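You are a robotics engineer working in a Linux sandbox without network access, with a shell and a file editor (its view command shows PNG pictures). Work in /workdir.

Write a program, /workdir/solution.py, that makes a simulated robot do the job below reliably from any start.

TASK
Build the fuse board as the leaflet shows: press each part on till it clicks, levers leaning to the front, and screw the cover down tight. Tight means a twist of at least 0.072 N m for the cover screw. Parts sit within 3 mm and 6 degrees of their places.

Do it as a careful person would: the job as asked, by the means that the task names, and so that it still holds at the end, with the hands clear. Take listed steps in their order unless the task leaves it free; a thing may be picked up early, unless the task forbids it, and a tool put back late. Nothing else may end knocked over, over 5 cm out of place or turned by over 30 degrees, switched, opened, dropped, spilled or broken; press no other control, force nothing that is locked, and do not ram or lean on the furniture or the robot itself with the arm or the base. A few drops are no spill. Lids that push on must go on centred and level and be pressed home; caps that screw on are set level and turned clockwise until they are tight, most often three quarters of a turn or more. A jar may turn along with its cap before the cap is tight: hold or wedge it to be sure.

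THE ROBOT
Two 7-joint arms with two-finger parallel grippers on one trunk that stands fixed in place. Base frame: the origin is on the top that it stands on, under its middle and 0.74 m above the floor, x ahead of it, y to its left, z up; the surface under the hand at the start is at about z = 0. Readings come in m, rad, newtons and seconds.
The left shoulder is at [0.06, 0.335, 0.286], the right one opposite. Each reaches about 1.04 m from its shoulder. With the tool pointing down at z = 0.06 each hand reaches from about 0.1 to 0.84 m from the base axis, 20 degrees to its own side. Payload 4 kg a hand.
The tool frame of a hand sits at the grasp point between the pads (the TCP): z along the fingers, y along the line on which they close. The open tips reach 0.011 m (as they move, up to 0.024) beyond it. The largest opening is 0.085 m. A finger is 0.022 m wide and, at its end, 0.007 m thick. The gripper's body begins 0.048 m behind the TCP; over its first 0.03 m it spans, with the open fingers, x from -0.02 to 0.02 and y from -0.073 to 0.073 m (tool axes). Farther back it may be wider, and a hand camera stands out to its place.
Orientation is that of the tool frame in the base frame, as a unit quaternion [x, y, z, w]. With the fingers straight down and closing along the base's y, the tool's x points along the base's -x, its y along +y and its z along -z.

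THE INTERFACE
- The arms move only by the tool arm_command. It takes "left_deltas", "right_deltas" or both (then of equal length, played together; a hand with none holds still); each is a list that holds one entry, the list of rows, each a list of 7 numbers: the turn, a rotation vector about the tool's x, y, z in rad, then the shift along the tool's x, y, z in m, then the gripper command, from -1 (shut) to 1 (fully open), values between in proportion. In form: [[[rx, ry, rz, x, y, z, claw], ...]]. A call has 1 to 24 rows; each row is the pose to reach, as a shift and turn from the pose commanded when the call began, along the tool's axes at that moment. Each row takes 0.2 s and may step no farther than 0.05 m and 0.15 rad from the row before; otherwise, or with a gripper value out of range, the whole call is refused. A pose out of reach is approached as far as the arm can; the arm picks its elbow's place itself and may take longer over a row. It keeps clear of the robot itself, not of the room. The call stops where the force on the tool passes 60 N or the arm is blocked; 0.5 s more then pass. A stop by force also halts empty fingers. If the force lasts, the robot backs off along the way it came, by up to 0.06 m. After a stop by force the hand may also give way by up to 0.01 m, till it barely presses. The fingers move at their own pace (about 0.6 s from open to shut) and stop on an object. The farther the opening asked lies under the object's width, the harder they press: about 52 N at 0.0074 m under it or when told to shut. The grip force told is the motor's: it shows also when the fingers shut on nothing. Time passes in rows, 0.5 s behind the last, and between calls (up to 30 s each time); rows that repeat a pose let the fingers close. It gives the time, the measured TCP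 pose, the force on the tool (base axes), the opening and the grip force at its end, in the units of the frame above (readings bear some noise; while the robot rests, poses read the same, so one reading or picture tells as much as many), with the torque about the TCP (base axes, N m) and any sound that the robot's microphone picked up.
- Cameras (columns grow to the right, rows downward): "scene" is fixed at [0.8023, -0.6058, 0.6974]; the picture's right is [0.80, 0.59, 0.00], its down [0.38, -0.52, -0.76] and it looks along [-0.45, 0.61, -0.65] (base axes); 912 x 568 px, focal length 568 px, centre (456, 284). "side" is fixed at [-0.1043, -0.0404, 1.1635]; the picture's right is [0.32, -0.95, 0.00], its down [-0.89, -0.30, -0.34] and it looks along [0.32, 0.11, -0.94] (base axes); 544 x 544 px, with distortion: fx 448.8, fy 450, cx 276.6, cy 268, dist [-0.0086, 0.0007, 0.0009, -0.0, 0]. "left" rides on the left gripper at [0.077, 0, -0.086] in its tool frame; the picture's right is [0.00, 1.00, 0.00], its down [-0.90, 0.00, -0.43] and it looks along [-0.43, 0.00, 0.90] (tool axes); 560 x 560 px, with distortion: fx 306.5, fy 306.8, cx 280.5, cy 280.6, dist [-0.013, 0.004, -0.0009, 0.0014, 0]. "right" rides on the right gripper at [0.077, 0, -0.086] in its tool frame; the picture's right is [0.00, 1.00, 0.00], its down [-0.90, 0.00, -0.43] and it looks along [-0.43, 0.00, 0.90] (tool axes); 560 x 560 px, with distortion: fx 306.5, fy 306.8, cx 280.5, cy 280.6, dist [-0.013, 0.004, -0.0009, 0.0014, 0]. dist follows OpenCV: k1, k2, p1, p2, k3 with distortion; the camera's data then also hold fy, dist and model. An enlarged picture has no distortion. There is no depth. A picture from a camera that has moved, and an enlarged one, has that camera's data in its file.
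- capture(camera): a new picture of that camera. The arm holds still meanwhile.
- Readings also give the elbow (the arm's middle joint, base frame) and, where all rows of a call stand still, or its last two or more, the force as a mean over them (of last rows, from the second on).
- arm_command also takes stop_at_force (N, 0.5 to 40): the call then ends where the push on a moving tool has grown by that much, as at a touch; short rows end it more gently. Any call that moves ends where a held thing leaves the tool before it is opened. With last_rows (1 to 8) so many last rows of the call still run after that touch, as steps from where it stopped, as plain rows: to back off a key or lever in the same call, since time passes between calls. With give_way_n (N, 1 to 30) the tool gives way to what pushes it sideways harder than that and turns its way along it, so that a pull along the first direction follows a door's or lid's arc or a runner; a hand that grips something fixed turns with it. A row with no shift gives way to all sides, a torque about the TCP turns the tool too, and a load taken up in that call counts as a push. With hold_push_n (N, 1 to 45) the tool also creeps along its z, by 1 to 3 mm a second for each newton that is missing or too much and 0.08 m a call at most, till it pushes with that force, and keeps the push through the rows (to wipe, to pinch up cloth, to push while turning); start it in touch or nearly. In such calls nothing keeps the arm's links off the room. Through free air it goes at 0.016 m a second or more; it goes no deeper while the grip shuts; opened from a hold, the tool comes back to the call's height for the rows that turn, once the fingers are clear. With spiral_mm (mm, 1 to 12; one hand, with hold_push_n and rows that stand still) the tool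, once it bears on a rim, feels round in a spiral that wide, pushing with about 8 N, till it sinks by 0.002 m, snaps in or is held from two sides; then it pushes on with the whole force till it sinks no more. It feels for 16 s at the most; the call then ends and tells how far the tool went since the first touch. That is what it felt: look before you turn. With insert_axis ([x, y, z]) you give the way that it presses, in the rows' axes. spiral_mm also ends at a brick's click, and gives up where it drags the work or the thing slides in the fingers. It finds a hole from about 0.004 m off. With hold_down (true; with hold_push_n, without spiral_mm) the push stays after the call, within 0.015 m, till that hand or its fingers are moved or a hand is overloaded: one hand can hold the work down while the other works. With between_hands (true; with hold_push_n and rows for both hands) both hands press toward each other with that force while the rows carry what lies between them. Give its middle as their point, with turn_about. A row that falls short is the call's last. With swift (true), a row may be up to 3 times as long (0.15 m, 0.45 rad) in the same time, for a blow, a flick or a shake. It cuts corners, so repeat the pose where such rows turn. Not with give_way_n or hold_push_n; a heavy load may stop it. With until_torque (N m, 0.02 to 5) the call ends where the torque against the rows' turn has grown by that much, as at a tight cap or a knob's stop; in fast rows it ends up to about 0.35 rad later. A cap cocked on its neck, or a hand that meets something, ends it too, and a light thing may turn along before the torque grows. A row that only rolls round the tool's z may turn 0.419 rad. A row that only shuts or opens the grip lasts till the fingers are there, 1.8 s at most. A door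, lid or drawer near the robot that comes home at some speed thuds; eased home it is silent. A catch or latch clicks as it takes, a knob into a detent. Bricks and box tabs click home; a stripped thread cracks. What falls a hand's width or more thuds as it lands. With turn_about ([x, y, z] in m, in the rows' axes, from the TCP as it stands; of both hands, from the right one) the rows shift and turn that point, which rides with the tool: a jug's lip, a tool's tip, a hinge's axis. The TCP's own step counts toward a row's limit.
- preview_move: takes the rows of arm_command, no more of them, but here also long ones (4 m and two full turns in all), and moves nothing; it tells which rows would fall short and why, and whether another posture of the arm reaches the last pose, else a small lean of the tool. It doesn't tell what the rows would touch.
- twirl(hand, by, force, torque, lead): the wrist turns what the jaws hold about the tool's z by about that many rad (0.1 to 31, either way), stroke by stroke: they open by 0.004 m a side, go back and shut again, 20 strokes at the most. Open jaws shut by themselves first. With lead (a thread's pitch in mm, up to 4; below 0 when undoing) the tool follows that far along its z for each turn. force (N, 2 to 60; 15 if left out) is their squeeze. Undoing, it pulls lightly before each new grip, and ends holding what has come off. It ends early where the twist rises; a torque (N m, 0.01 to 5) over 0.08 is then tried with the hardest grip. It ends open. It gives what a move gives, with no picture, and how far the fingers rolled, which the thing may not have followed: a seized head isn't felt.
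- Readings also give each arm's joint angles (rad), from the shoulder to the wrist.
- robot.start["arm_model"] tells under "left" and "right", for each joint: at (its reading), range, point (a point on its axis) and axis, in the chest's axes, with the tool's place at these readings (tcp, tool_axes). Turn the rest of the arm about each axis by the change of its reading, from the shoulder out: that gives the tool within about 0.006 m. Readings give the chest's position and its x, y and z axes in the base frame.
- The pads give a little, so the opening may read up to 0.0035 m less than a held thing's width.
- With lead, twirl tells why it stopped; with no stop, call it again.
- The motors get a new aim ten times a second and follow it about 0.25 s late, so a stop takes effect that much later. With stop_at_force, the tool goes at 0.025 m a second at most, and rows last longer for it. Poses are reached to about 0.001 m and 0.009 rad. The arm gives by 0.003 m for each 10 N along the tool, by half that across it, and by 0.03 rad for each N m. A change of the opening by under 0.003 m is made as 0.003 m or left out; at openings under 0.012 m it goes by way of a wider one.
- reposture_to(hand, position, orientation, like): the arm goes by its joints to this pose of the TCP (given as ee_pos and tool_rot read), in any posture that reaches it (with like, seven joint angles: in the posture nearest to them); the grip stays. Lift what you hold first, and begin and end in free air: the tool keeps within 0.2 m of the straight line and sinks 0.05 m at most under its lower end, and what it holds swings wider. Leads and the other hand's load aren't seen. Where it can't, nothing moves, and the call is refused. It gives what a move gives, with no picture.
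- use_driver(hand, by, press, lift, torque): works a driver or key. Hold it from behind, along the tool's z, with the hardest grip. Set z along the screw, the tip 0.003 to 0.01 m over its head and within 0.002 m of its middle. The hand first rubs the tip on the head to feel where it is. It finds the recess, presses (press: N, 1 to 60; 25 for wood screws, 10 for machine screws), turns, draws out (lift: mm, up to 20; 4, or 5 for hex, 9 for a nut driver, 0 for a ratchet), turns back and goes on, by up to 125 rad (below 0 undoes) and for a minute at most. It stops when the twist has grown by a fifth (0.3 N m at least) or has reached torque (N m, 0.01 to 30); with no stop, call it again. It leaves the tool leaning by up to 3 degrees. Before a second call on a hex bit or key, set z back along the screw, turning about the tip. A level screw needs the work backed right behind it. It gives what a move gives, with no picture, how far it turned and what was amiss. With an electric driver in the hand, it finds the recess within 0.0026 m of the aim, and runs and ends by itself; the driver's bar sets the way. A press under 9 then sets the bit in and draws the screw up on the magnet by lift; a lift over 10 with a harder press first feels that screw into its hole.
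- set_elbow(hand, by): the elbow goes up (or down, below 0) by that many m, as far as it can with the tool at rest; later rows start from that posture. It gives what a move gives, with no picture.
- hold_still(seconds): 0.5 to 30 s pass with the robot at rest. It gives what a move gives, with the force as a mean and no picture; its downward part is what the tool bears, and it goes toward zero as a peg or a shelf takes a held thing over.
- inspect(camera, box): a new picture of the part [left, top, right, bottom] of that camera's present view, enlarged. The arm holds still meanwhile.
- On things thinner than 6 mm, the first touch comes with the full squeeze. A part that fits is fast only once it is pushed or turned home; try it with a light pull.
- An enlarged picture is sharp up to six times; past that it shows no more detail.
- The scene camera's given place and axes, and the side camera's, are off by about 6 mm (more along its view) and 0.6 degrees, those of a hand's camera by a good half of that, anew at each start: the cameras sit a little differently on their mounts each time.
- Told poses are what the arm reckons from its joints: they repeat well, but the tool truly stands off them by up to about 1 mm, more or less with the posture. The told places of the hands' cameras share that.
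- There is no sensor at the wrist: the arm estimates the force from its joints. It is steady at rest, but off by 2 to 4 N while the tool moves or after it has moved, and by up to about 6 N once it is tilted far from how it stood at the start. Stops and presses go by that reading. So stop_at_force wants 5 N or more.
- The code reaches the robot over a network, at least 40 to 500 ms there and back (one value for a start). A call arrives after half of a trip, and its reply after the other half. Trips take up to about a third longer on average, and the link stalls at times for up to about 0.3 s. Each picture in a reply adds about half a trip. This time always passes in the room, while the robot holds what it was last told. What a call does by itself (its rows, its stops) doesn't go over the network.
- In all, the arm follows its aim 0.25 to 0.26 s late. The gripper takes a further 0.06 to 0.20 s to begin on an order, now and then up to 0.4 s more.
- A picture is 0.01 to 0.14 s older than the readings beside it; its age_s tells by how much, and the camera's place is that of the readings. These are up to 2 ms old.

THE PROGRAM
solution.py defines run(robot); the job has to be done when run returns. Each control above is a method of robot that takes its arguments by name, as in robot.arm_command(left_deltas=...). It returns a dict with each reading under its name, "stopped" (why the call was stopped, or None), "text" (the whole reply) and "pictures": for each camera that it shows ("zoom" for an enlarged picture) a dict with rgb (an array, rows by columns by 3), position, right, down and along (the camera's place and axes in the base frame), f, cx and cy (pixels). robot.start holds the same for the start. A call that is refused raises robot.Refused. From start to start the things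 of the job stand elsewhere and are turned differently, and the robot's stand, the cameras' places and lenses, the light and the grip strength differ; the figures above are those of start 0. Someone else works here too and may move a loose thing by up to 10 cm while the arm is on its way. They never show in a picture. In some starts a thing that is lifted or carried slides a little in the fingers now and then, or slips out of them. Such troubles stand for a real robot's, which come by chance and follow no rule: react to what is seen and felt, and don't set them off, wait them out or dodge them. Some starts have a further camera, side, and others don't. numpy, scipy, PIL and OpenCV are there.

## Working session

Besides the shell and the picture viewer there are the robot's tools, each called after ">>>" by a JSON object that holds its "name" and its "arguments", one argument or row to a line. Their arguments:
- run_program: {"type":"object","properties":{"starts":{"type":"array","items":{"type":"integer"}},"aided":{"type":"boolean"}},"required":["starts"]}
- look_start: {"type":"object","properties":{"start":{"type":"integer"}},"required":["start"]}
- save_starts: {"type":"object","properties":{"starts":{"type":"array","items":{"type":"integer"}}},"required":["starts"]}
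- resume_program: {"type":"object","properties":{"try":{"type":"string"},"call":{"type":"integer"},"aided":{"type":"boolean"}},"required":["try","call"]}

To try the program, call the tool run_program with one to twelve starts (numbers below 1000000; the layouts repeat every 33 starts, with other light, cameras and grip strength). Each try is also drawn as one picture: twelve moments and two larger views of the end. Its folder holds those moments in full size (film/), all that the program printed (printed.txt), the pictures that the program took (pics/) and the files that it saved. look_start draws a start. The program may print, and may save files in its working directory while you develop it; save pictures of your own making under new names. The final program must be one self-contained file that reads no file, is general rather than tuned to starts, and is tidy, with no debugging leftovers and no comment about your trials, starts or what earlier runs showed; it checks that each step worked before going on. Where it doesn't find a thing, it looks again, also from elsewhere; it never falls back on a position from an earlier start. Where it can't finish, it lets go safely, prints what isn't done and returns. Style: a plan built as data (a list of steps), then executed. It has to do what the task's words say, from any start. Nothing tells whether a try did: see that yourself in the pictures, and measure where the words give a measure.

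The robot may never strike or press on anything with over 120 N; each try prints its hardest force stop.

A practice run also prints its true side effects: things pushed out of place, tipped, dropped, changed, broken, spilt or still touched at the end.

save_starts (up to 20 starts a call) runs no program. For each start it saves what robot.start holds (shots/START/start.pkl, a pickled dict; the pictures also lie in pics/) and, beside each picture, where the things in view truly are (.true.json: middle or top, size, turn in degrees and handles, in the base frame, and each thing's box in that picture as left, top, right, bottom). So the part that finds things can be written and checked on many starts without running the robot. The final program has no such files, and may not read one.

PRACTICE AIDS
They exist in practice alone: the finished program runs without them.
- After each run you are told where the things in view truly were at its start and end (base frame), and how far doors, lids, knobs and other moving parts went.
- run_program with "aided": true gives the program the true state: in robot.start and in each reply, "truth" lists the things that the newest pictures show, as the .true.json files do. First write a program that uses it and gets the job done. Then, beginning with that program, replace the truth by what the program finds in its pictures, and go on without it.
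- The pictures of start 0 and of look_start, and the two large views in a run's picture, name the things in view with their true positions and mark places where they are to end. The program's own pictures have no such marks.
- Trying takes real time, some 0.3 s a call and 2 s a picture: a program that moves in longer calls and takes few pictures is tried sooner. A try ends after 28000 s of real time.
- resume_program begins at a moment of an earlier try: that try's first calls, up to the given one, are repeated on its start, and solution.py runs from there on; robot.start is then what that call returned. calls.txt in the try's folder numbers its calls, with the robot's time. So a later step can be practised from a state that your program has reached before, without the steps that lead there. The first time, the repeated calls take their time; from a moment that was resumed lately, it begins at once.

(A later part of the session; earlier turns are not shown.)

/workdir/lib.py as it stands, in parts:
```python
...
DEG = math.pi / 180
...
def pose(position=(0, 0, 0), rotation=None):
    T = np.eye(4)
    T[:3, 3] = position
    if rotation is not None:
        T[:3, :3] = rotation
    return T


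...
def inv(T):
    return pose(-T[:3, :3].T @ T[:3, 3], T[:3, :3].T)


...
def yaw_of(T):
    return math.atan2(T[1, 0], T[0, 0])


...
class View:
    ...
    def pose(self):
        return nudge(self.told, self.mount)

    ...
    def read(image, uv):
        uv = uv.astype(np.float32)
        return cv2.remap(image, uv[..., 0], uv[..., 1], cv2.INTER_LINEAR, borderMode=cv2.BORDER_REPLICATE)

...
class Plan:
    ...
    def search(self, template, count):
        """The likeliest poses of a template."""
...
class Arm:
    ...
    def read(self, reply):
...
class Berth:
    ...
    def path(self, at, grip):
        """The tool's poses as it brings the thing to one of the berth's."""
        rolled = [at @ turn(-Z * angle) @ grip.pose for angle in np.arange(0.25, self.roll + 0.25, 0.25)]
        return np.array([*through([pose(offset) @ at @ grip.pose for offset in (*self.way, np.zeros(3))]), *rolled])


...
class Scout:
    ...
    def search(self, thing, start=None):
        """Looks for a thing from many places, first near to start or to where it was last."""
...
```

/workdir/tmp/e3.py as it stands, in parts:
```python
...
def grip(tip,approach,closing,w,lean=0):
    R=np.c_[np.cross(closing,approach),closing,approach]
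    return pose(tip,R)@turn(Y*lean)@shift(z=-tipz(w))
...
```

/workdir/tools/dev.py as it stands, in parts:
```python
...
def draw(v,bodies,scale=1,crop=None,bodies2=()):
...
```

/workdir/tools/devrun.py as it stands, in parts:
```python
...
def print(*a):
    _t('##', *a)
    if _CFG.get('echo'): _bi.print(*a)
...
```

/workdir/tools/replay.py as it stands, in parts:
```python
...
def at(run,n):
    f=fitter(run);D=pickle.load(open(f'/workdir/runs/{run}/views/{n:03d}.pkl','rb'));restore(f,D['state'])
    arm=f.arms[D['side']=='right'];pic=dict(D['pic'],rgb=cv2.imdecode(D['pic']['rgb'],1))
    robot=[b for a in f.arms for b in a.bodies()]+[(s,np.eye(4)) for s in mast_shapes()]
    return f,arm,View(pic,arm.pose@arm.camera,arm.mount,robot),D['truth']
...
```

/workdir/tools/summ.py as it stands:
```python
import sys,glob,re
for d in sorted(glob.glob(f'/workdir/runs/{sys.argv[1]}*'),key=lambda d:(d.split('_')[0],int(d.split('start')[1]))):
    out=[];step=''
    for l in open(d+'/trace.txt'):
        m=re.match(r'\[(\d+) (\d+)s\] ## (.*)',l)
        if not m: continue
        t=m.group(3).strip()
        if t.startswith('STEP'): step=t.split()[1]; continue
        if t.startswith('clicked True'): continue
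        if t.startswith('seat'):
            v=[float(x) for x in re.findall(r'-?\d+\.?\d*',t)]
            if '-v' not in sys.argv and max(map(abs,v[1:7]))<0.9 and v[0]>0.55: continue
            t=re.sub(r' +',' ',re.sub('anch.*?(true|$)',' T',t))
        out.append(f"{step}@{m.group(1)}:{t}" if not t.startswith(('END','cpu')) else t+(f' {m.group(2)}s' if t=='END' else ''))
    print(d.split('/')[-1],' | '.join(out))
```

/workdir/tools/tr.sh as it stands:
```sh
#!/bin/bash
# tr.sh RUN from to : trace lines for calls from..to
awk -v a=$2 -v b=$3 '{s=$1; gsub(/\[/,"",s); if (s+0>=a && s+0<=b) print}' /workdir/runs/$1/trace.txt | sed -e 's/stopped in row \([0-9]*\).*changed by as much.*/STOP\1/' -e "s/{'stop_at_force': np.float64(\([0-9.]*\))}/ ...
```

>>> {"name": "run_program", "arguments": {
  "starts": [24,25,26,27,28,29,30,31,32],
  "aided": true
}}

```text
start 24: the program ran to its end; ended at 1978 s after 1229 calls; force stops 0; side effects: none; picture: runs/048_start24/film.png
truly, at the start (base frame, m): fuse board cover middle [0.383, 0.526, 0.025], turned -92.0 degrees; blank module middle [0.426, -0.096, 0.036], turned -106.0 degrees; green breaker middle [0.115, 0.041, 0.041], turned -103.0 degrees; yellow breaker middle [0.164, -0.267, 0.041], turned -86.0 degrees; grey breaker middle [0.219, -0.189, 0.041], turned -111.0 degrees; blue breaker middle [0.245, 0.013, 0.041], turned -95.0 degrees; purple breaker middle [0.246, -0.091, 0.041], turned -120.0 degrees; earth leakage trip middle [0.546, -0.223, 0.018], turned -44.0 degrees; surge module middle [0.35, -0.153, 0.037], turned -106.0 degrees; main isolator middle [0.116, -0.068, 0.018], turned 72.0 degrees; busbar middle [0.106, 0.579, 0.01], turned -162.0 degrees; green terminal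 bar middle [0.227, -0.344, 0.008], turned -163.0 degrees; blue terminal bar middle [0.395, -0.013, 0.008], turned 42.0 degrees; leaflet middle [0.652, 0.28, 0.133], turned -88.0 degrees; green screwdriver middle [0.491, 0.234, 0.015], turned -79.0 degrees
truly, at the end (base frame, m): fuse board cover middle [0.315, 0.186, 0.065], turned -90.0 degrees; blank module middle [0.305, 0.275, 0.045], turned -90.0 degrees; green breaker middle [0.305, 0.257, 0.05], turned -90.0 degrees; yellow breaker middle [0.306, 0.239, 0.05], turned -90.0 degrees; grey breaker middle [0.306, 0.221, 0.05], turned -90.0 degrees; blue breaker middle [0.306, 0.203, 0.05], turned -90.0 degrees; purple breaker middle [0.305, 0.185, 0.05], turned -90.0 degrees; earth leakage trip middle [0.305, 0.158, 0.05], turned -90.0 degrees; surge module middle [0.306, 0.131, 0.046], turned -90.0 degrees; main isolator middle [0.305, 0.104, 0.05], turned -90.0 degrees; busbar middle [0.263, 0.212, 0.061], turned -90.0 degrees; green terminal bar middle [0.381, 0.243, 0.043], turned -90.0 degrees; blue terminal bar middle [0.381, 0.127, 0.043], turned -90.0 degrees; cover screw middle [0.316, 0.062, 0.069], turned -171.0 degrees

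start 25: the program ran to its end; ended at 2017 s after 1099 calls; force stops 0; side effects: none; picture: runs/048_start25/film.png
truly, at the start (base frame, m): fuse board cover middle [0.396, 0.533, 0.025], turned -86.0 degrees; blank module middle [0.25, 0.018, 0.036], turned -99.0 degrees; green breaker middle [0.133, 0.025, 0.041], turned -105.0 degrees; yellow breaker middle [0.239, -0.257, 0.041], turned -93.0 degrees; grey breaker middle [0.105, -0.148, 0.041], turned -71.0 degrees; blue breaker middle [0.273, -0.038, 0.041], turned -107.0 degrees; purple breaker middle [0.138, -0.074, 0.041], turned -84.0 degrees; earth leakage trip middle [0.56, -0.157, 0.018], turned -83.0 degrees; surge module middle [0.341, -0.153, 0.037], turned -90.0 degrees; main isolator middle [0.469, -0.012, 0.018], turned 30.0 degrees; busbar middle [0.125, 0.471, 0.01], turned 159.0 degrees; green terminal bar middle [0.281, -0.327, 0.008], turned -129.0 degrees; blue terminal bar middle [0.388, -0.322, 0.008], turned 12.0 degrees; cover screw middle [0.225, 0.442, 0.016], turned -90.0 degrees; cover screw middle [0.225, 0.398, 0.016], turned -90.0 degrees; leaflet middle [0.636, 0.171, 0.133], turned -90.0 degrees
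truly, at the end (base frame, m): fuse board cover middle [0.316, 0.185, 0.065], turned -90.0 degrees; blank module middle [0.306, 0.275, 0.045], turned -90.0 degrees; green breaker middle [0.306, 0.257, 0.05], turned -90.0 degrees; yellow breaker middle [0.306, 0.239, 0.05], turned -90.0 degrees; grey breaker middle [0.306, 0.221, 0.05], turned -90.0 degrees; blue breaker middle [0.306, 0.203, 0.05], turned -90.0 degrees; purple breaker middle [0.305, 0.185, 0.05], turned -90.0 degrees; earth leakage trip middle [0.305, 0.158, 0.05], turned -90.0 degrees; surge module middle [0.306, 0.131, 0.046], turned -90.0 degrees; main isolator middle [0.305, 0.104, 0.05], turned -90.0 degrees; busbar middle [0.263, 0.212, 0.061], turned -90.0 degrees; green terminal bar middle [0.381, 0.243, 0.043], turned 90.0 degrees; blue terminal bar middle [0.381, 0.127, 0.043], turned 90.0 degrees; cover screw middle [0.315, 0.062, 0.069], turned 111.0 degrees

start 26: the program ran to its end; ended at 1986 s after 1173 calls; force stops 1, the hardest at 60 N; side effects: none; picture: runs/048_start26/film.png
truly, at the start (base frame, m): fuse board cover middle [0.367, 0.506, 0.025], turned -87.0 degrees; blank module middle [0.261, 0.003, 0.036], turned -70.0 degrees; green breaker middle [0.138, -0.029, 0.041], turned -89.0 degrees; yellow breaker middle [0.132, -0.187, 0.041], turned -114.0 degrees; grey breaker middle [0.27, -0.236, 0.041], turned -82.0 degrees; blue breaker middle [0.141, 0.057, 0.041], turned -66.0 degrees; purple breaker middle [0.117, -0.103, 0.041], turned -119.0 degrees; earth leakage trip middle [0.432, -0.338, 0.018], turned -70.0 degrees; surge module middle [0.367, -0.213, 0.037], turned -55.0 degrees; main isolator middle [0.458, -0.022, 0.018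], turned -43.0 degrees; busbar middle [0.134, 0.51, 0.01], turned -71.0 degrees; green terminal bar middle [0.469, -0.126, 0.008], turned 127.0 degrees; blue terminal bar middle [0.624, -0.219, 0.008], turned -169.0 degrees; leaflet middle [0.643, 0.127, 0.133], turned -93.0 degrees; green screwdriver middle [0.469, 0.153, 0.015], turned -87.0 degrees
truly, at the end (base frame, m): fuse board cover middle [0.367, 0.506, 0.025], turned -87.0 degrees; blank module middle [0.324, -0.015, 0.036], turned -120.0 degrees; green breaker middle [0.305, 0.256, 0.05], turned -90.0 degrees; yellow breaker middle [0.305, 0.239, 0.05], turned -90.0 degrees; grey breaker middle [0.305, 0.221, 0.05], turned -90.0 degrees; blue breaker middle [0.305, 0.203, 0.05], turned -90.0 degrees; purple breaker middle [0.305, 0.185, 0.05], turned -90.0 degrees; earth leakage trip middle [0.305, 0.158, 0.05], turned -90.0 degrees; surge module middle [0.305, 0.131, 0.046], turned -90.0 degrees; main isolator middle [0.305, 0.104, 0.05], turned -90.0 degrees; busbar middle [0.134, 0.51, 0.01], turned -71.0 degrees; green terminal bar middle [0.381, 0.243, 0.043], turned -90.0 degrees; blue terminal bar middle [0.381, 0.127, 0.043], turned 90.0 degrees
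STUCK it went wrong too often

start 27: the program ran to its end; ended at 4910 s after 2664 calls; force stops 0; side effects: none; picture: runs/048_start27/film.png
truly, at the start (base frame, m): fuse board cover middle [0.393, 0.551, 0.025], turned 98.0 degrees; blank module middle [0.356, -0.095, 0.036], turned -90.0 degrees; green breaker middle [0.122, -0.023, 0.041], turned -61.0 degrees; yellow breaker middle [0.121, -0.144, 0.041], turned -98.0 degrees; grey breaker middle [0.124, -0.098, 0.041], turned -90.0 degrees; blue breaker middle [0.261, -0.027, 0.041], turned -70.0 degrees; purple breaker middle [0.346, -0.136, 0.041], turned -99.0 degrees; earth leakage trip middle [0.103, 0.108, 0.018], turned 161.0 degrees; surge module middle [0.434, -0.184, 0.037], turned -91.0 degrees; main isolator middle [0.395, -0.017, 0.018], turned 5.0 degrees; busbar middle [0.161, 0.251, 0.01], turned 88.0 degrees; green terminal bar middle [0.565, -0.114, 0.008], turned -171.0 degrees; blue terminal bar middle [0.538, -0.057, 0.008], turned 11.0 degrees; leaflet middle [0.632, 0.216, 0.133], turned -88.0 degrees; green screwdriver middle [0.492, 0.24, 0.015], turned -91.0 degrees
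truly, at the end (base frame, m): fuse board cover middle [0.316, 0.185, 0.065], turned -90.0 degrees; blank module middle [0.306, 0.275, 0.045], turned -90.0 degrees; green breaker middle [0.306, 0.257, 0.05], turned -90.0 degrees; yellow breaker middle [0.305, 0.239, 0.05], turned -90.0 degrees; grey breaker middle [0.305, 0.221, 0.05], turned -90.0 degrees; blue breaker middle [0.306, 0.203, 0.05], turned -90.0 degrees; purple breaker middle [0.306, 0.185, 0.05], turned -90.0 degrees; earth leakage trip middle [0.305, 0.158, 0.05], turned -90.0 degrees; surge module middle [0.306, 0.131, 0.046], turned -90.0 degrees; main isolator middle [0.306, 0.104, 0.05], turned -90.0 degrees; busbar middle [0.263, 0.212, 0.061], turned -90.0 degrees; green terminal bar middle [0.381, 0.243, 0.043], turned -90.0 degrees; blue terminal bar middle [0.381, 0.127, 0.043], turned -90.0 degrees; cover screw middle [0.315, 0.062, 0.07], turned 126.0 degrees

start 28: the program ran to its end; ended at 2030 s after 1199 calls; force stops 0; side effects: none; picture: runs/048_start28/film.png
truly, at the start (base frame, m): fuse board cover middle [0.38, 0.489, 0.025], turned -96.0 degrees; blank module middle [0.297, -0.113, 0.036], turned -78.0 degrees; green breaker middle [0.123, 0.014, 0.041], turned -81.0 degrees; yellow breaker middle [0.34, -0.273, 0.041], turned -112.0 degrees; grey breaker middle [0.138, -0.202, 0.041], turned -62.0 degrees; blue breaker middle [0.226, -0.018, 0.041], turned -113.0 degrees; purple breaker middle [0.122, -0.127, 0.041], turned -55.0 degrees; earth leakage trip middle [0.563, -0.148, 0.018], turned -70.0 degrees; surge module middle [0.346, -0.168, 0.037], turned -74.0 degrees; main isolator middle [0.387, -0.023, 0.018], turned -14.0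 degrees; busbar middle [0.075, 0.446, 0.01], turned 33.0 degrees; green terminal bar middle [0.443, -0.276, 0.008], turned -115.0 degrees; blue terminal bar middle [0.468, -0.023, 0.008], turned 57.0 degrees; leaflet middle [0.646, 0.182, 0.133], turned -91.0 degrees; green screwdriver middle [0.492, 0.159, 0.015], turned -94.0 degrees
truly, at the end (base frame, m): fuse board cover middle [0.315, 0.185, 0.065], turned -90.0 degrees; blank module middle [0.305, 0.275, 0.045], turned -90.0 degrees; green breaker middle [0.306, 0.257, 0.05], turned -90.0 degrees; yellow breaker middle [0.306, 0.239, 0.05], turned -90.0 degrees; grey breaker middle [0.306, 0.221, 0.05], turned -90.0 degrees; blue breaker middle [0.305, 0.203, 0.05], turned -90.0 degrees; purple breaker middle [0.306, 0.185, 0.05], turned -90.0 degrees; earth leakage trip middle [0.305, 0.158, 0.05], turned -90.0 degrees; surge module middle [0.305, 0.13, 0.046], turned -90.0 degrees; main isolator middle [0.305, 0.104, 0.05], turned -90.0 degrees; busbar middle [0.263, 0.212, 0.061], turned -90.0 degrees; green terminal bar middle [0.381, 0.243, 0.043], turned -90.0 degrees; blue terminal bar middle [0.381, 0.127, 0.043], turned 90.0 degrees; cover screw middle [0.315, 0.062, 0.069], turned 103.0 degrees

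start 29: the program ran to its end; ended at 2003 s after 1142 calls; force stops 0; side effects: none; picture: runs/048_start29/film.png
truly, at the start (base frame, m): fuse board cover middle [0.371, 0.502, 0.025], turned -86.0 degrees; blank module middle [0.395, -0.108, 0.036], turned -73.0 degrees; green breaker middle [0.184, -0.067, 0.041], turned -103.0 degrees; yellow breaker middle [0.137, -0.177, 0.041], turned -84.0 degrees; grey breaker middle [0.263, -0.221, 0.041], turned -100.0 degrees; blue breaker middle [0.16, 0.058, 0.041], turned -105.0 degrees; purple breaker middle [0.118, -0.017, 0.041], turned -100.0 degrees; earth leakage trip middle [0.341, -0.166, 0.041], turned -95.0 degrees; surge module middle [0.372, -0.25, 0.037], turned -58.0 degrees; main isolator middle [0.375, -0.009, 0.018], turned -43.0 degrees; busbar middle [0.108, 0.479, 0.01], turned -33.0 degrees; green terminal bar middle [0.481, -0.236, 0.008], turned 17.0 degrees; blue terminal bar middle [0.596, -0.084, 0.008], turned 151.0 degrees; leaflet middle [0.631, 0.202, 0.133], turned -93.0 degrees; green screwdriver middle [0.475, 0.204, 0.015], turned -90.0 degrees
truly, at the end (base frame, m): fuse board cover middle [0.316, 0.184, 0.065], turned -90.0 degrees; blank module middle [0.306, 0.275, 0.045], turned -90.0 degrees; green breaker middle [0.306, 0.257, 0.05], turned -90.0 degrees; yellow breaker middle [0.306, 0.239, 0.05], turned -90.0 degrees; grey breaker middle [0.306, 0.221, 0.05], turned -90.0 degrees; blue breaker middle [0.306, 0.203, 0.05], turned -90.0 degrees; purple breaker middle [0.306, 0.185, 0.05], turned -90.0 degrees; earth leakage trip middle [0.305, 0.158, 0.05], turned -90.0 degrees; surge module middle [0.306, 0.13, 0.046], turned -90.0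 degrees; main isolator middle [0.306, 0.103, 0.05], turned -90.0 degrees; busbar middle [0.263, 0.212, 0.061], turned -90.0 degrees; green terminal bar middle [0.381, 0.243, 0.043], turned 91.0 degrees; blue terminal bar middle [0.381, 0.127, 0.043], turned -90.0 degrees; cover screw middle [0.315, 0.062, 0.069], turned 70.0 degrees

start 30: the program ran to its end; ended at 2162 s after 1247 calls; force stops 0; side effects: none; picture: runs/048_start30/film.png
truly, at the start (base frame, m): fuse board cover middle [0.313, 0.585, 0.025], turned -88.0 degrees; blank module middle [0.24, -0.081, 0.036], turned -120.0 degrees; green breaker middle [0.123, -0.017, 0.041], turned -79.0 degrees; yellow breaker middle [0.064, -0.113, 0.041], turned -94.0 degrees; grey breaker middle [0.213, -0.188, 0.041], turned -98.0 degrees; blue breaker middle [0.229, 0.036, 0.041], turned -85.0 degrees; purple breaker middle [0.085, -0.075, 0.041], turned -94.0 degrees; earth leakage trip middle [0.214, -0.31, 0.018], turned -44.0 degrees; surge module middle [0.34, -0.102, 0.037], turned -121.0 degrees; main isolator middle [0.465, -0.05, 0.018], turned -112.0 degrees; busbar middle [0.073, 0.465, 0.01], turned 85.0 degrees; green terminal bar middle [0.484, -0.212, 0.008], turned -140.0 degrees; blue terminal bar middle [0.341, 0.029, 0.008], turned 28.0 degrees; cover screw middle [0.175, 0.492, 0.016], turned -90.0 degrees; cover screw middle [0.175, 0.448, 0.016], turned -90.0 degrees; leaflet middle [0.575, 0.291, 0.133], turned -91.0 degrees
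truly, at the end (base frame, m): fuse board cover middle [0.266, 0.235, 0.065], turned -90.0 degrees; blank module middle [0.256, 0.325, 0.045], turned -90.0 degrees; green breaker middle [0.256, 0.307, 0.05], turned -90.0 degrees; yellow breaker middle [0.256, 0.289, 0.05], turned -90.0 degrees; grey breaker middle [0.256, 0.271, 0.05], turned -90.0 degrees; blue breaker middle [0.255, 0.253, 0.05], turned -90.0 degrees; purple breaker middle [0.255, 0.235, 0.05], turned -90.0 degrees; earth leakage trip middle [0.255, 0.209, 0.05], turned -90.0 degrees; surge module middle [0.255, 0.18, 0.046], turned -90.0 degrees; main isolator middle [0.255, 0.154, 0.05], turned -90.0 degrees; green terminal bar middle [0.331, 0.293, 0.043], turned -90.0 degrees; blue terminal bar middle [0.331, 0.177, 0.043], turned -90.0 degrees; cover screw middle [0.265, 0.112, 0.069], turned 95.0 degrees; cover screw middle [0.265, 0.358, 0.069], turned -144.0 degrees

start 31: the program ran to its end; ended at 1976 s after 1173 calls; force stops 0; side effects: none; picture: runs/048_start31/film.png
truly, at the start (base frame, m): fuse board cover middle [0.308, 0.57, 0.025], turned -89.0 degrees; blank module middle [0.39, 0.072, 0.036], turned -83.0 degrees; green breaker middle [0.11, -0.021, 0.041], turned -98.0 degrees; yellow breaker middle [0.148, -0.221, 0.041], turned -65.0 degrees; grey breaker middle [0.059, -0.135, 0.041], turned -81.0 degrees; blue breaker middle [0.279, 0.02, 0.041], turned -125.0 degrees; purple breaker middle [0.167, -0.069, 0.041], turned -104.0 degrees; earth leakage trip middle [0.394, -0.247, 0.018], turned 92.0 degrees; surge module middle [0.325, -0.105, 0.037], turned -86.0 degrees; main isolator middle [0.041, 0.13, 0.018], turned -134.0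 degrees; busbar middle [-0.023, 0.429, 0.01], turned 93.0 degrees; green terminal bar middle [0.291, -0.261, 0.008], turned 79.0 degrees; blue terminal bar middle [0.428, -0.094, 0.008], turned 97.0 degrees; cover screw middle [0.175, 0.492, 0.016], turned -90.0 degrees; cover screw middle [0.175, 0.448, 0.016], turned -90.0 degrees; green screwdriver middle [0.423, 0.294, 0.015], turned -89.0 degrees
truly, at the end (base frame, m): fuse board cover middle [0.266, 0.236, 0.065], turned -90.0 degrees; blank module middle [0.256, 0.325, 0.045], turned -90.0 degrees; green breaker middle [0.256, 0.307, 0.05], turned -90.0 degrees; yellow breaker middle [0.256, 0.289, 0.05], turned -90.0 degrees; grey breaker middle [0.255, 0.271, 0.05], turned -90.0 degrees; blue breaker middle [0.256, 0.253, 0.05], turned -90.0 degrees; purple breaker middle [0.256, 0.235, 0.05], turned -90.0 degrees; earth leakage trip middle [0.255, 0.208, 0.05], turned -90.0 degrees; surge module middle [0.255, 0.181, 0.046], turned -90.0 degrees; main isolator middle [0.255, 0.154, 0.05], turned -90.0 degrees; busbar middle [0.213, 0.262, 0.061], turned -90.0 degrees; green terminal bar middle [0.331, 0.293, 0.043], turned -90.0 degrees; blue terminal bar middle [0.331, 0.177, 0.043], turned 90.0 degrees; cover screw middle [0.265, 0.358, 0.069], turned -137.0 degrees; cover screw middle [0.265, 0.112, 0.069], turned 102.0 degrees

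start 32: the program ran to its end; ended at 2338 s after 1158 calls; force stops 0; side effects: none; picture: runs/048_start32/film.png
truly, at the start (base frame, m): fuse board cover middle [0.374, 0.263, 0.025], turned -82.0 degrees; blank module middle [0.33, -0.388, 0.036], turned -75.0 degrees; green breaker middle [0.116, -0.254, 0.041], turned -90.0 degrees; yellow breaker middle [0.346, -0.533, 0.041], turned -76.0 degrees; grey breaker middle [0.199, -0.475, 0.041], turned -119.0 degrees; blue breaker middle [0.327, -0.271, 0.041], turned -111.0 degrees; purple breaker middle [0.231, -0.38, 0.041], turned -124.0 degrees; earth leakage trip middle [0.454, -0.261, 0.018], turned -178.0 degrees; surge module middle [0.465, -0.407, 0.037], turned -103.0 degrees; main isolator middle [0.098, -0.134, 0.018], turned 158.0 degrees; busbar middle [0.145, 0.111, 0.01], turned -76.0 degrees; green terminal bar middle [0.583, -0.474, 0.008], turned -138.0 degrees; blue terminal bar middle [0.206, -0.275, 0.008], turned 91.0 degrees; leaflet middle [0.655, -0.049, 0.133], turned -92.0 degrees; green screwdriver middle [0.48, -0.03, 0.015], turned -96.0 degrees
truly, at the end (base frame, m): fuse board cover middle [0.315, -0.065, 0.065], turned -90.0 degrees; blank module middle [0.305, 0.025, 0.045], turned -90.0 degrees; green breaker middle [0.305, 0.007, 0.05], turned -90.0 degrees; yellow breaker middle [0.306, -0.011, 0.05], turned -90.0 degrees; grey breaker middle [0.306, -0.029, 0.05], turned -90.0 degrees; blue breaker middle [0.306, -0.047, 0.05], turned -90.0 degrees; purple breaker middle [0.306, -0.065, 0.05], turned -90.0 degrees; earth leakage trip middle [0.305, -0.092, 0.05], turned -90.0 degrees; surge module middle [0.306, -0.119, 0.046],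 turned -90.0 degrees; main isolator middle [0.305, -0.146, 0.05], turned -90.0 degrees; busbar middle [0.263, -0.038, 0.061], turned -90.0 degrees; green terminal bar middle [0.382, -0.007, 0.043], turned -90.0 degrees; blue terminal bar middle [0.382, -0.123, 0.043], turned -90.0 degrees; cover screw middle [0.316, -0.188, 0.069], turned 50.0 degrees
```

```bash
cd /workdir; python tools/summ.py 048 | cut -c1-1800; grep -l "hardest press\|leant on" runs/048_*/trace.txt
```

```text
048_start24 3@175:the right arm was stopped: stopped in row 5 (right hand): the held thing left the tool; the commanded pose is now the measured one | 13@785:touched 0.2 | 13@789:seat [0. 0. 0.] [0. 0. 0.] true [-0.9 -0.4 0. ] | 16@1023:wound 76 max 0.48 | 17@1202:wound 75 max 0.42 | END 1978s | cpu 228 wall 2763 mem 371
048_start25 13@657:touched -0.6 | 13@661:seat [0. 0. 0.] [0. 0. 0.] true [0.4 0.8 0. ] | 16@899:wound 75 max 0.63 | 17@1072:wound 74 max 0.49 | END 2017s | cpu 208 wall 2787 mem 369
048_start26 11@544:the blank has slid in the fingers | 11@635:the blank didn't click | 11@705:the blank didn't click | 11@777:the blank didn't click | 11@831:the blank didn't click | 11@892:the blank didn't click | 11@962:the blank didn't click | 11@1028:the blank didn't click | 11@1090:the blank didn't click | 11@1160:the blank didn't click | 11@1160:STUCK it went wrong too often | cpu 201 wall 2773 mem 370
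048_start27 3@365:the isolator doesn't get into a good grip | 3@591:the isolator doesn't get into a good grip | 3@845:the isolator doesn't get into a good grip | 3@1088:the isolator doesn't get into a good grip | 3@1335:the isolator doesn't get into a good grip | 3@1590:the isolator doesn't get into a good grip | 3@1710:the blank is not as it was | 13@2241:touched -0.8 | 13@2245:seat [0. 0. 0.] [0. 0. 0.] true [0.1 0.6 0. ] | 16@2478:wound 75 max 0.37 | 17@2637:wound 74 max 0.36 | END 4910s | cpu 436 wall 5368 mem 418
048_start28 3@149:the isolator is not as it was | 12@650:the busbar is not as it was | 13@738:touched -0.4 | 13@742:seat [0. 0. 0.] [0. 0. 0.] true [ 0.1 -0.2 0. ] | 16@991:wound 75 max 0.43 | 17@1173:wound 75 max 0.30 | END 2030s | cpu 220 wall 2765 mem 368
048_start29 3@180:the isolator is not as it was | 13@718:touched -1.7 | 13@722:seat [0. 0. 0.] [0. 0. 0.] true [0.7 0.4 0. ] | 16@954:wound 75 max 0.49 | 17@1116:wound 76 max 0.74 | END 2003s | cpu 206 wall 2708 mem 370
048_start30 10@512:the green breaker wasn't lifted: stopped in row 5 (right hand): the held thing left the tool; the commanded pose is now the measured one | 12@660:the busbar wasn't lifted: stopped in row 5 (right hand): the held thing left the tool; the commanded pose is now the measured one | 12@722:the busbar has slid in the fingers | 12@751:the busbar has slid in the fingers | 13@823:touched -0.1 | 13@827:seat [0. 0. 0.] [0. 0. 0.] true [-1.2 0.4 0. ] | 16@1053:wound 78 max 0.52 | 17@1220:wound 75 max 0.57 | END 2162s | cpu 254 wall 2990 mem 369
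048_start31 13@733:touched -0.1 | 13@737:seat [0. 0. 0.] [0. 0. 0.] true [-0.7 -0.4 0. ] | 16@965:wound 76 max 0.33 | 17@1143:wound 75 max 0.59 | END 1976s | cpu 246 wall 2816 mem 377
048_start32 1@54:the green bar wasn't lifted: stopped in row 5 (right hand): the held thing left the tool; the commanded pose is now the measured one | 13@727:touched -0.5 | 13@731:seat [0. 0. 0.] [0. 0. 0.] true [-1.2 -0.3 0. ] | 16@965:wound 75 max 0.46 | 17@1129:wound 76 max 0.33 | END 2337s | cpu 272 wall 3168 mem 369
```

```bash
cd /workdir && W=175 tools/tr.sh 048_start26 500 640 | grep -v "look " | awk 'NR<=8 || /gauge|##|touched|in hand|saf|stopped/ || (NR>75)' | head -110
```

```text
[500 1028s] r mv 1 [306.7 263.5 94.6] F [-1.1 1.9 -1. ] op 44.8 g 40.1
[501 1028s] in hand 0.0s green breaker support 0.85 [-0.5 0.3 0.3] [0.4 -0.4 0.1]
[502 1028s] gauge 0.76 [-0.1 0.8 11.1] [0.1 0. 0.1] anch [0.6 0.1 -0. ] [0.2 0.3 0.2] true [-1. -0.1 11. ]
[503 1031s] r mv 1 [306.4 263.8 94.2] F [-0.8 2. -0.7] op 44.8 g 40.0
[504 1032s] r mv 1 [305.9 263. 95.1] F [-0.1 1.4 -1.3] op 44.8 g 39.8
[505 1033s] r mv 1 [306.1 263.1 94. ] F [0.3 1.7 -0.5] op 44.8 g 40.0
[506 1033s] in hand 0.1s green breaker support 0.84 [-0.5 0.3 0.3] [0.3 -0.4 0. ]
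[507 1033s] gauge 0.79 [0.4 -1.1 10.8] [-0.3 -0.2 0.2] anch [0.3 -0.7 0.5] [0.2 0.4 0.2] true [-0. -1.1 11. ]
[511 1041s] r mv 10 saf7 [307.7 263.5 88.4] F [0. 0.5 0.7] op 44.8 g 39.5 STOP8
[511 1041s] touched 5.2
[522 1055s] ## STEP 11 press on the blank
[528 1071s] r mv 16 saf9 [260. 8.7 74.7] F [-0.2 0.3 1.4] op 60.0 g 0.1
[531 1075s] in hand 0.0s blank support 0.80 [0.3 0.1 -0.8] [0.4 -0.3 0.2]
[533 1079s] in hand 0.0s blank support 0.81 [0.3 0.1 -0.8] [0.4 -0.3 0.2]
[536 1086s] in hand 0.0s blank support 0.79 [0.3 0.2 -0.8] [0.5 -0.3 0.2]
[537 1086s] gauge 0.73 [-4.7 -1.5 90.9] [0.2 -0.1 0. ] anch [0.2 -0.8 0.4] [0. 1.1 -0.5] true [-6. -2.1 92. ]
[539 1093s] r mv 16 saf9 [307. 287.3 114.9] F [0.2 0.8 0.8] op 44.8 g 39.7
[540 1095s] r mv 2 saf9 [306.4 282. 109.7] F [-0.1 0.9 1.3] op 44.8 g 39.8
[541 1096s] r mv 4 saf9 [306.6 282. 94.7] F [-0.6 0.8 0.4] op 44.8 g 39.8
[542 1096s] in hand 0.0s blank support 0.89 [0.1 -0.3 -0.5] [-0. -0.2 -0.1]
[543 1096s] gauge 0.79 [-0.9 0.6 11.2] [-0.1 -0.2 -179.9] anch [0. -0. -0.2] [0.1 1.2 0.2] true [-1. -0.1 11. ]
[544 1101s] ## the blank has slid in the fingers
[551 1117s] in hand 0.0s blank support 0.91 [-0. 0.5 -0.3] [0.7 0.1 0.4]
[553 1122s] r mv 14 saf9 [327.3 -20. 80.4] F [-0.2 0.8 0.2] op 44.8 g 40.1
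[554 1125s] r mv 8 saf5 [327.3 -20.4 75.2] F [-0.8 0.7 1.3] op 44.8 g 39.8 STOP8
[561 1137s] r mv 16 saf9 [322.2 -9.6 74.3] F [0.9 0.8 0.8] op 59.7 g 0.1
[564 1141s] in hand 0.0s blank support 0.90 [-0.1 0.1 -0.2] [-0.2 0.3 0.1]
[566 1146s] in hand 0.0s blank support 0.83 [-0.3 0.1 -0.1] [-0.2 0.2 0. ]
[568 1153s] helper ('left', array([0.6, -0.1, -0.8]))
[569 1153s] in hand 0.0s blank support 0.84 [-0.3 0.1 -0.1] [-0.2 0.2 0.1]
[570 1153s] gauge 0.82 [-4. -0.4 92.8] [-0. 0.2 -0.1] anch [1.1 -0.3 0.6] [0. 0.4 0. ] true [-4. -1.1 92. ]
[571 1156s] r mv 1 [306.9 286.8 174.6] F [0.2 0.1 -0.7] op 44.8 g 38.7
[572 1157s] r mv 1 [305.3 287.4 175.1] F [0.3 0. -0.3] op 44.8 g 39.9
[573 1158s] r mv 1 [306.6 288.3 174.6] F [0. 0. -0.4] op 44.8 g 39.8
[574 1159s] r mv 1 [306.7 287.4 175.3] F [-0.3 0.1 -0.3] op 44.8 g 39.5
[575 1160s] r mv 1 [306.8 287.3 174.9] F [-0.3 0.2 -0.2] op 44.8 g 39.4
[576 1164s] r mv 16 saf9 [306. 287.6 112.4] F [-0.3 1.2 1.6] op 44.8 g 39.6
[577 1166s] r mv 2 saf9 [306. 282.3 108.1] F [-0.5 1.2 1.2] op 44.8 g 39.6
[578 1167s] r mv 4 saf9 [306.6 282.6 94.1] F [-0.8 0.6 0.7] op 44.8 g 39.7
[579 1167s] in hand 0.0s blank support 0.82 [-0.3 0.2 -0.1] [-0.1 0.1 0.2]
[580 1167s] gauge 0.77 [-1.1 0.4 11. ] [-0. 0.3 0.6] anch [0.5 -0.5 0.3] [0.1 0.2 -0. ] true [-1. -0.1 11. ]
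[581 1170s] r mv 1 [306.6 282. 93.3] F [0. 1. 0.9] op 44.8 g 40.1
[582 1172s] r mv 1 [306.1 281.8 94.7] F [0.2 1.7 0.9] op 44.8 g 40.0
[583 1172s] in hand 0.0s blank support 0.82 [-0.4 0.2 -0. ] [-0.1 0.1 0.2]
[584 1172s] gauge 0.78 [0.1 -0.3 11.6] [-0. -0.2 -0.1] anch [0.2 -0.6 0.2] [0.2 0.2 -0. ] true [-0. -1.1 11. ]
[585 1176s] r mv 12 saf7 [306.6 282.3 88.9] F [0.4 1.4 1.6] op 44.8 g 40.3 STOP9
[585 1176s] touched 5.8
[586 1177s] r mv 1 [306.1 282.1 89. ] F [2.3 1.5 1.7] op 44.8 g 39.6
[587 1178s] r mv 1 [305.4 281.2 89.4] F [2.8 2.3 2.6] op 44.8 g 39.8
[588 1180s] r mv 1 [305.5 281.6 89.3] F [0.7 1.7 3.5] op 44.8 g 39.7
[589 1181s] r mv 1 [305.4 282. 89. ] F [-0.5 2.5 3.5] op 44.8 g 39.8
[590 1182s] r mv 1 [305.8 282.2 88.6] F [-1.9 0.2 9.2] op 44.8 g 40.0
[591 1183s] r mv 1 [306.1 282.2 88.2] F [-2.1 -0.5 13.7] op 44.8 g 39.7
[592 1184s] r mv 1 [306.3 282. 86.6] F [-2. -0.6 18.3] op 44.8 g 39.8
[593 1185s] r mv 1 [306.1 281.8 86.3] F [-1.3 0. 24. ] op 44.8 g 40.0
[594 1186s] r mv 1 [306.2 281.8 82.4] F [-2. -1.5 27.5] op 44.8 g 39.1
[595 1188s] r mv 1 [306.1 281.8 82.4] F [-2.8 -3.9 36.5] op 44.8 g 39.3
[596 1189s] r mv 1 [305.9 281.7 81.5] F [-2.9 -3.2 42.2] op 44.8 g 39.6
[597 1190s] r mv 1 [305.9 281.7 80.6] F [-1.3 -1.7 46.6] op 44.8 g 39.3
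[598 1191s] r mv 1 [305.9 281.7 80.6] F [-1.8 -0.8 51.5] op 44.8 g 39.7
[599 1192s] r mv 1 [305.9 281.4 80.7] F [1.1 2. 2.3] op 44.8 g 39.9 stops so far: 1 stopped in row 1 (right hand): the arm was blocked; the commanded pose is now the measured 
[600 1194s] r mv 1 [305.9 281.9 80.6] F [-2.9 -7.4 27.2] op 44.8 g 39.9 stops so far: 1
[601 1195s] r mv 1 [305.9 281.7 80.6] F [-3.9 -8.5 39.9] op 44.8 g 39.8 stops so far: 1
[602 1196s] r mv 1 [305.9 281.6 80.6] F [-1.1 -5.2 42.3] op 44.8 g 40.2 stops so far: 1
[603 1197s] r mv 1 [306. 280.7 80.7] F [2.3 5.4 24.6] op 44.8 g 40.4 stops so far: 1
[604 1198s] r mv 1 [306. 280.7 80.7] F [1.6 5. 16.3] op 44.8 g 40.1 stops so far: 1
[605 1199s] r mv 1 [306. 280.7 80.8] F [1.5 6.8 9. ] op 44.8 g 39.5 stops so far: 1
[606 1200s] r mv 1 [305.9 281. 80.7] F [0.6 3.3 7.7] op 44.8 g 39.2 stops so far: 1
[607 1201s] r mv 1 [306. 281.1 80.7] F [1.5 4.5 5.1] op 44.8 g 39.5 stops so far: 1
[608 1202s] r mv 1 [306. 281.1 80.7] F [0.5 2.9 6. ] op 44.8 g 39.8 stops so far: 1
[609 1202s] in hand 0.3s blank support 0.85 [-0.9 -0.1 2.7] [-0.5 -1.7 -0.3]
[610 1202s] gauge 0.77 [0.4 -0.2 0. ] [0. 0. 0.1] anch [0.4 -0.4 0.2] [0.1 0.2 0. ] true [-0. -1.1 -0. ]
[611 1206s] r mv 4 saf7 [306. 281.2 80.7] F [1.9 4.3 -0.1] op 44.8 g 40.3 stops so far: 1 STOP4
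[611 1206s] touched 0.0
[612 1208s] r mv 1 [305.9 281.2 80.7] F [1.9 4.4 0.2] op 44.8 g 39.7 stops so far: 1
[613 1209s] r mv 1 [305.9 281.2 80.7] F [-0.3 3.6 0.7] op 44.8 g 39.9 stops so far: 1
[614 1210s] r mv 1 [306. 281.1 80.7] F [-0.3 3.5 1.4] op 44.8 g 39.5 stops so far: 1
[615 1211s] r mv 1 [306.2 281.2 80.7] F [-1.9 2. 1.6] op 44.8 g 39.0 stops so far: 1
[616 1212s] r mv 1 [306.6 281.6 80.6] F [-2.5 -0.9 7.5] op 44.8 g 40.0 stops so far: 1
[617 1213s] r mv 1 [306.6 281.6 80.6] F [-1.5 -0.2 13.4] op 44.8 g 40.1 stops so far: 1
[618 1214s] r mv 1 [306.5 281.5 80.6] F [-1.5 -1.1 19.9] op 44.8 g 40.0 stops so far: 1
[619 1215s] r mv 1 [306.5 281.6 80.6] F [-2.3 -2.2 27.1] op 44.8 g 39.6 stops so far: 1
[620 1216s] r mv 1 [306.5 281.6 80.6] F [-4.4 -5. 33.8] op 44.8 g 39.8 stops so far: 1
[621 1218s] r mv 1 [306.5 281.4 80.6] F [1.5 -1.1 36.7] op 44.8 g 39.6 stops so far: 1
[622 1219s] r mv 1 [306.5 281.4 80.6] F [-4. -6.3 47.3] op 44.8 g 39.8 stops so far: 1
[623 1220s] r mv 1 [306.6 281.3 80.6] F [1.4 -1.9 49.2] op 44.8 g 39.9 stops so far: 1
[624 1221s] r mv 1 [306.5 280.8 81. ] F [-1.4 0.7 1. ] op 44.8 g 39.7 stops so far: 2 stopped in row 1 (right hand): the arm was blocked; the commanded pose is now the measure
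[625 1222s] r mv 1 [306.6 281.2 80.7] F [-4.7 -8.1 23.5] op 44.8 g 39.4 stops so far: 2
[626 1224s] r mv 1 [306.7 281.1 80.7] F [-6.8 -10.6 39.8] op 44.8 g 39.5 stops so far: 2
[627 1225s] r mv 1 [306.7 281. 80.7] F [-1.3 -6.5 44.6] op 44.8 g 39.7 stops so far: 2
[628 1226s] r mv 1 [306.7 280.9 80.7] F [-0.4 -4.4 48.9] op 44.8 g 39.8 stops so far: 2
[629 1227s] r mv 1 [306.8 279.9 81.1] F [3.5 3.2 28.4] op 44.8 g 40.0 stops so far: 2
[630 1228s] r mv 1 [306.7 279.7 81.2] F [4.1 7.2 17. ] op 44.8 g 39.7 stops so far: 2
[631 1229s] r mv 1 [306.6 279.7 81.2] F [3.4 6.2 10.9] op 44.8 g 39.5 stops so far: 2
[632 1230s] r mv 1 [306.6 279.8 81.3] F [2. 3.8 8.6] op 44.8 g 40.2 stops so far: 2
[633 1231s] r mv 1 [306.6 279.9 81.3] F [1.6 3.5 6. ] op 44.8 g 39.4 stops so far: 2
[634 1232s] r mv 1 [306.5 280. 81.3] F [0.9 3.1 5.5] op 44.8 g 40.6 stops so far: 2
[635 1235s] r mv 7 [305.2 278.1 171.1] F [-0.4 0. 1.1] op 44.8 g 39.4 q [1.3 0.9 0.4 0.9 -0.4 1.4 -2.6] stops so far: 2
[635 1235s] ## the blank didn't click
[636 1236s] l mv 2 [308. 418.8 161.5] F [-1.8 3.5 1.3] op 85.1 g 0.1 stops so far: 2
[637 1237s] r mv 2 [305. 278.4 170.9] F [-0.3 0. 1.4] op 44.8 g 39.4 stops so far: 2
[638 1241s] l mv 11 [597.3 445.4 505.3] F [1.4 1.1 1. ] op 85.1 g 0.1 q [-0. 0.2 0.3 1.2 -0.2 1.3 0.2] stops so far: 2
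[639 1242s] l mv 2 [621.9 448.6 535.1] F [1.2 2.3 1.1] op 85.1 g 0.1 stops so far: 2
[640 1243s] r mv 2 [306.4 286. 172.9] F [0.4 0.3 1. ] op 44.8 g 39.2 stops so far: 2
```

```bash
cd /workdir && grep -n "def module_shape" -A28 src/c_shapes.py; cat > tmp/d18.py <<'E'
import sys; sys.path.insert(0,'/workdir/tools')
from replay import *
import re
def vn(run,call):
    tr=open(f'/workdir/runs/{run}/trace.txt').read()
    return int(re.search(r'\[%d \d+s\]   look \w+ (\d+)'%call,tr)[1])
ims=[]
for run,call in [(a.split(':')[0],int(a.split(':')[1])) for a in sys.argv[1:]]:
    f,a,v,T=at(run,vn(run,call)); t=f.things['blank']
    if a.load: t.pose=a.pose@inv(a.grip.pose)
    print(call,T['blank module'], yaw_of(t.pose)/DEG)
    ims.append(np.vstack([draw(v,b,2,(t.middle,240)) for b in ([],[(t.shape,t.pose)])]))
cv2.imwrite('tmp/o.png',np.hstack(ims))
E
python tmp/d18.py 048_start26:536 048_start26:542 048_start26:579
```

```text
36:def module_shape(colour):
37-    """A module that stands on its feet, its lever leaning to -y."""
38-    width = SLOTS[colour][1]
39-    half, body = width * PITCH / 2 - 0.2, "dark" if colour == "dark" else "white"
40-    solids = [block(body, both(half), both(41), (6, 50)), block(body, both(half), both(22.5), (6, 72))]
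41-    for k in (-1, 1):
42-        solids.append(hull(body, block("", both(half), (k * 17.8, k * 41), (3, 7)),
43-                           block("", both(half - 1.2), (k * 20.4, k * 39.9), (0, 3))))
44-    for x in (np.arange(width) - (width - 1) / 2) * PITCH:
45-        solids += [rod("hole", x, -31, 3.9, (40, 50.05), 8), rod("steel", x, 32, 3.1, (40, 50.3), 8)]
46-    if colour == "orange":
47-        solids.append(block(colour, both(half - 1.1), (-20.7, 10.9), (70, 74.3)))
48-    elif colour != "dark":
49-        solids += [block(colour, both(half - 0.9), (-21.6, 11 if colour != "black" else 1), (70, 72.2)),
50-                   prism(colour, both(half - 2), [(-12, 72), (1, 72), (-17, 82), (-12, 82)])]
51-    return Shape(solids)
52-
53-
54-def bar_shape(colour):
55-    return Shape([hull(colour, block("", both(44), both(8), (1.2, 16)), block("", both(42.8), both(6.8), (0, 1))),
56-                  block("brass", both(41), both(4.6), (5, 24)), *(rod("steel", x, 0, 3.1, (20, 24.7), 8) for x in range(-35, 36, 10))])
57-
58-
59-def busbar_shape():
60-    solids = [block("cream", both(54), (-14.7, -5), (0, 19))]
61-    for x in (np.arange(6) - 2.5) * PITCH:
62-        solids += [block("copper", both(3.5, x), (-6, 14.5), (7.5, 9)), rod("copper", x, 11, 2.3, (0, 8), 6)]
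63-    return Shape(solids)
64-
536 {'name': 'blank module', 'centre': [0.304, 0.281, 0.137], 'size': [0.018, 0.082, 0.072], 'yaw': -90.0, 'tilt': 0, 'foot_top_z': [0.1, 0.173]} -89.92971170419142
542 {'name': 'blank module', 'centre': [0.306, 0.276, 0.056], 'size': [0.018, 0.082, 0.072], 'yaw': -90.0, 'tilt': 0, 'foot_top_z': [0.02, 0.092]} -89.8368287634881
579 {'name': 'blank module', 'centre': [0.306, 0.276, 0.056], 'size': [0.018, 0.082, 0.072], 'yaw': 90.0, 'tilt': 0, 'foot_top_z': [0.019, 0.092]} -89.51316876389015
```

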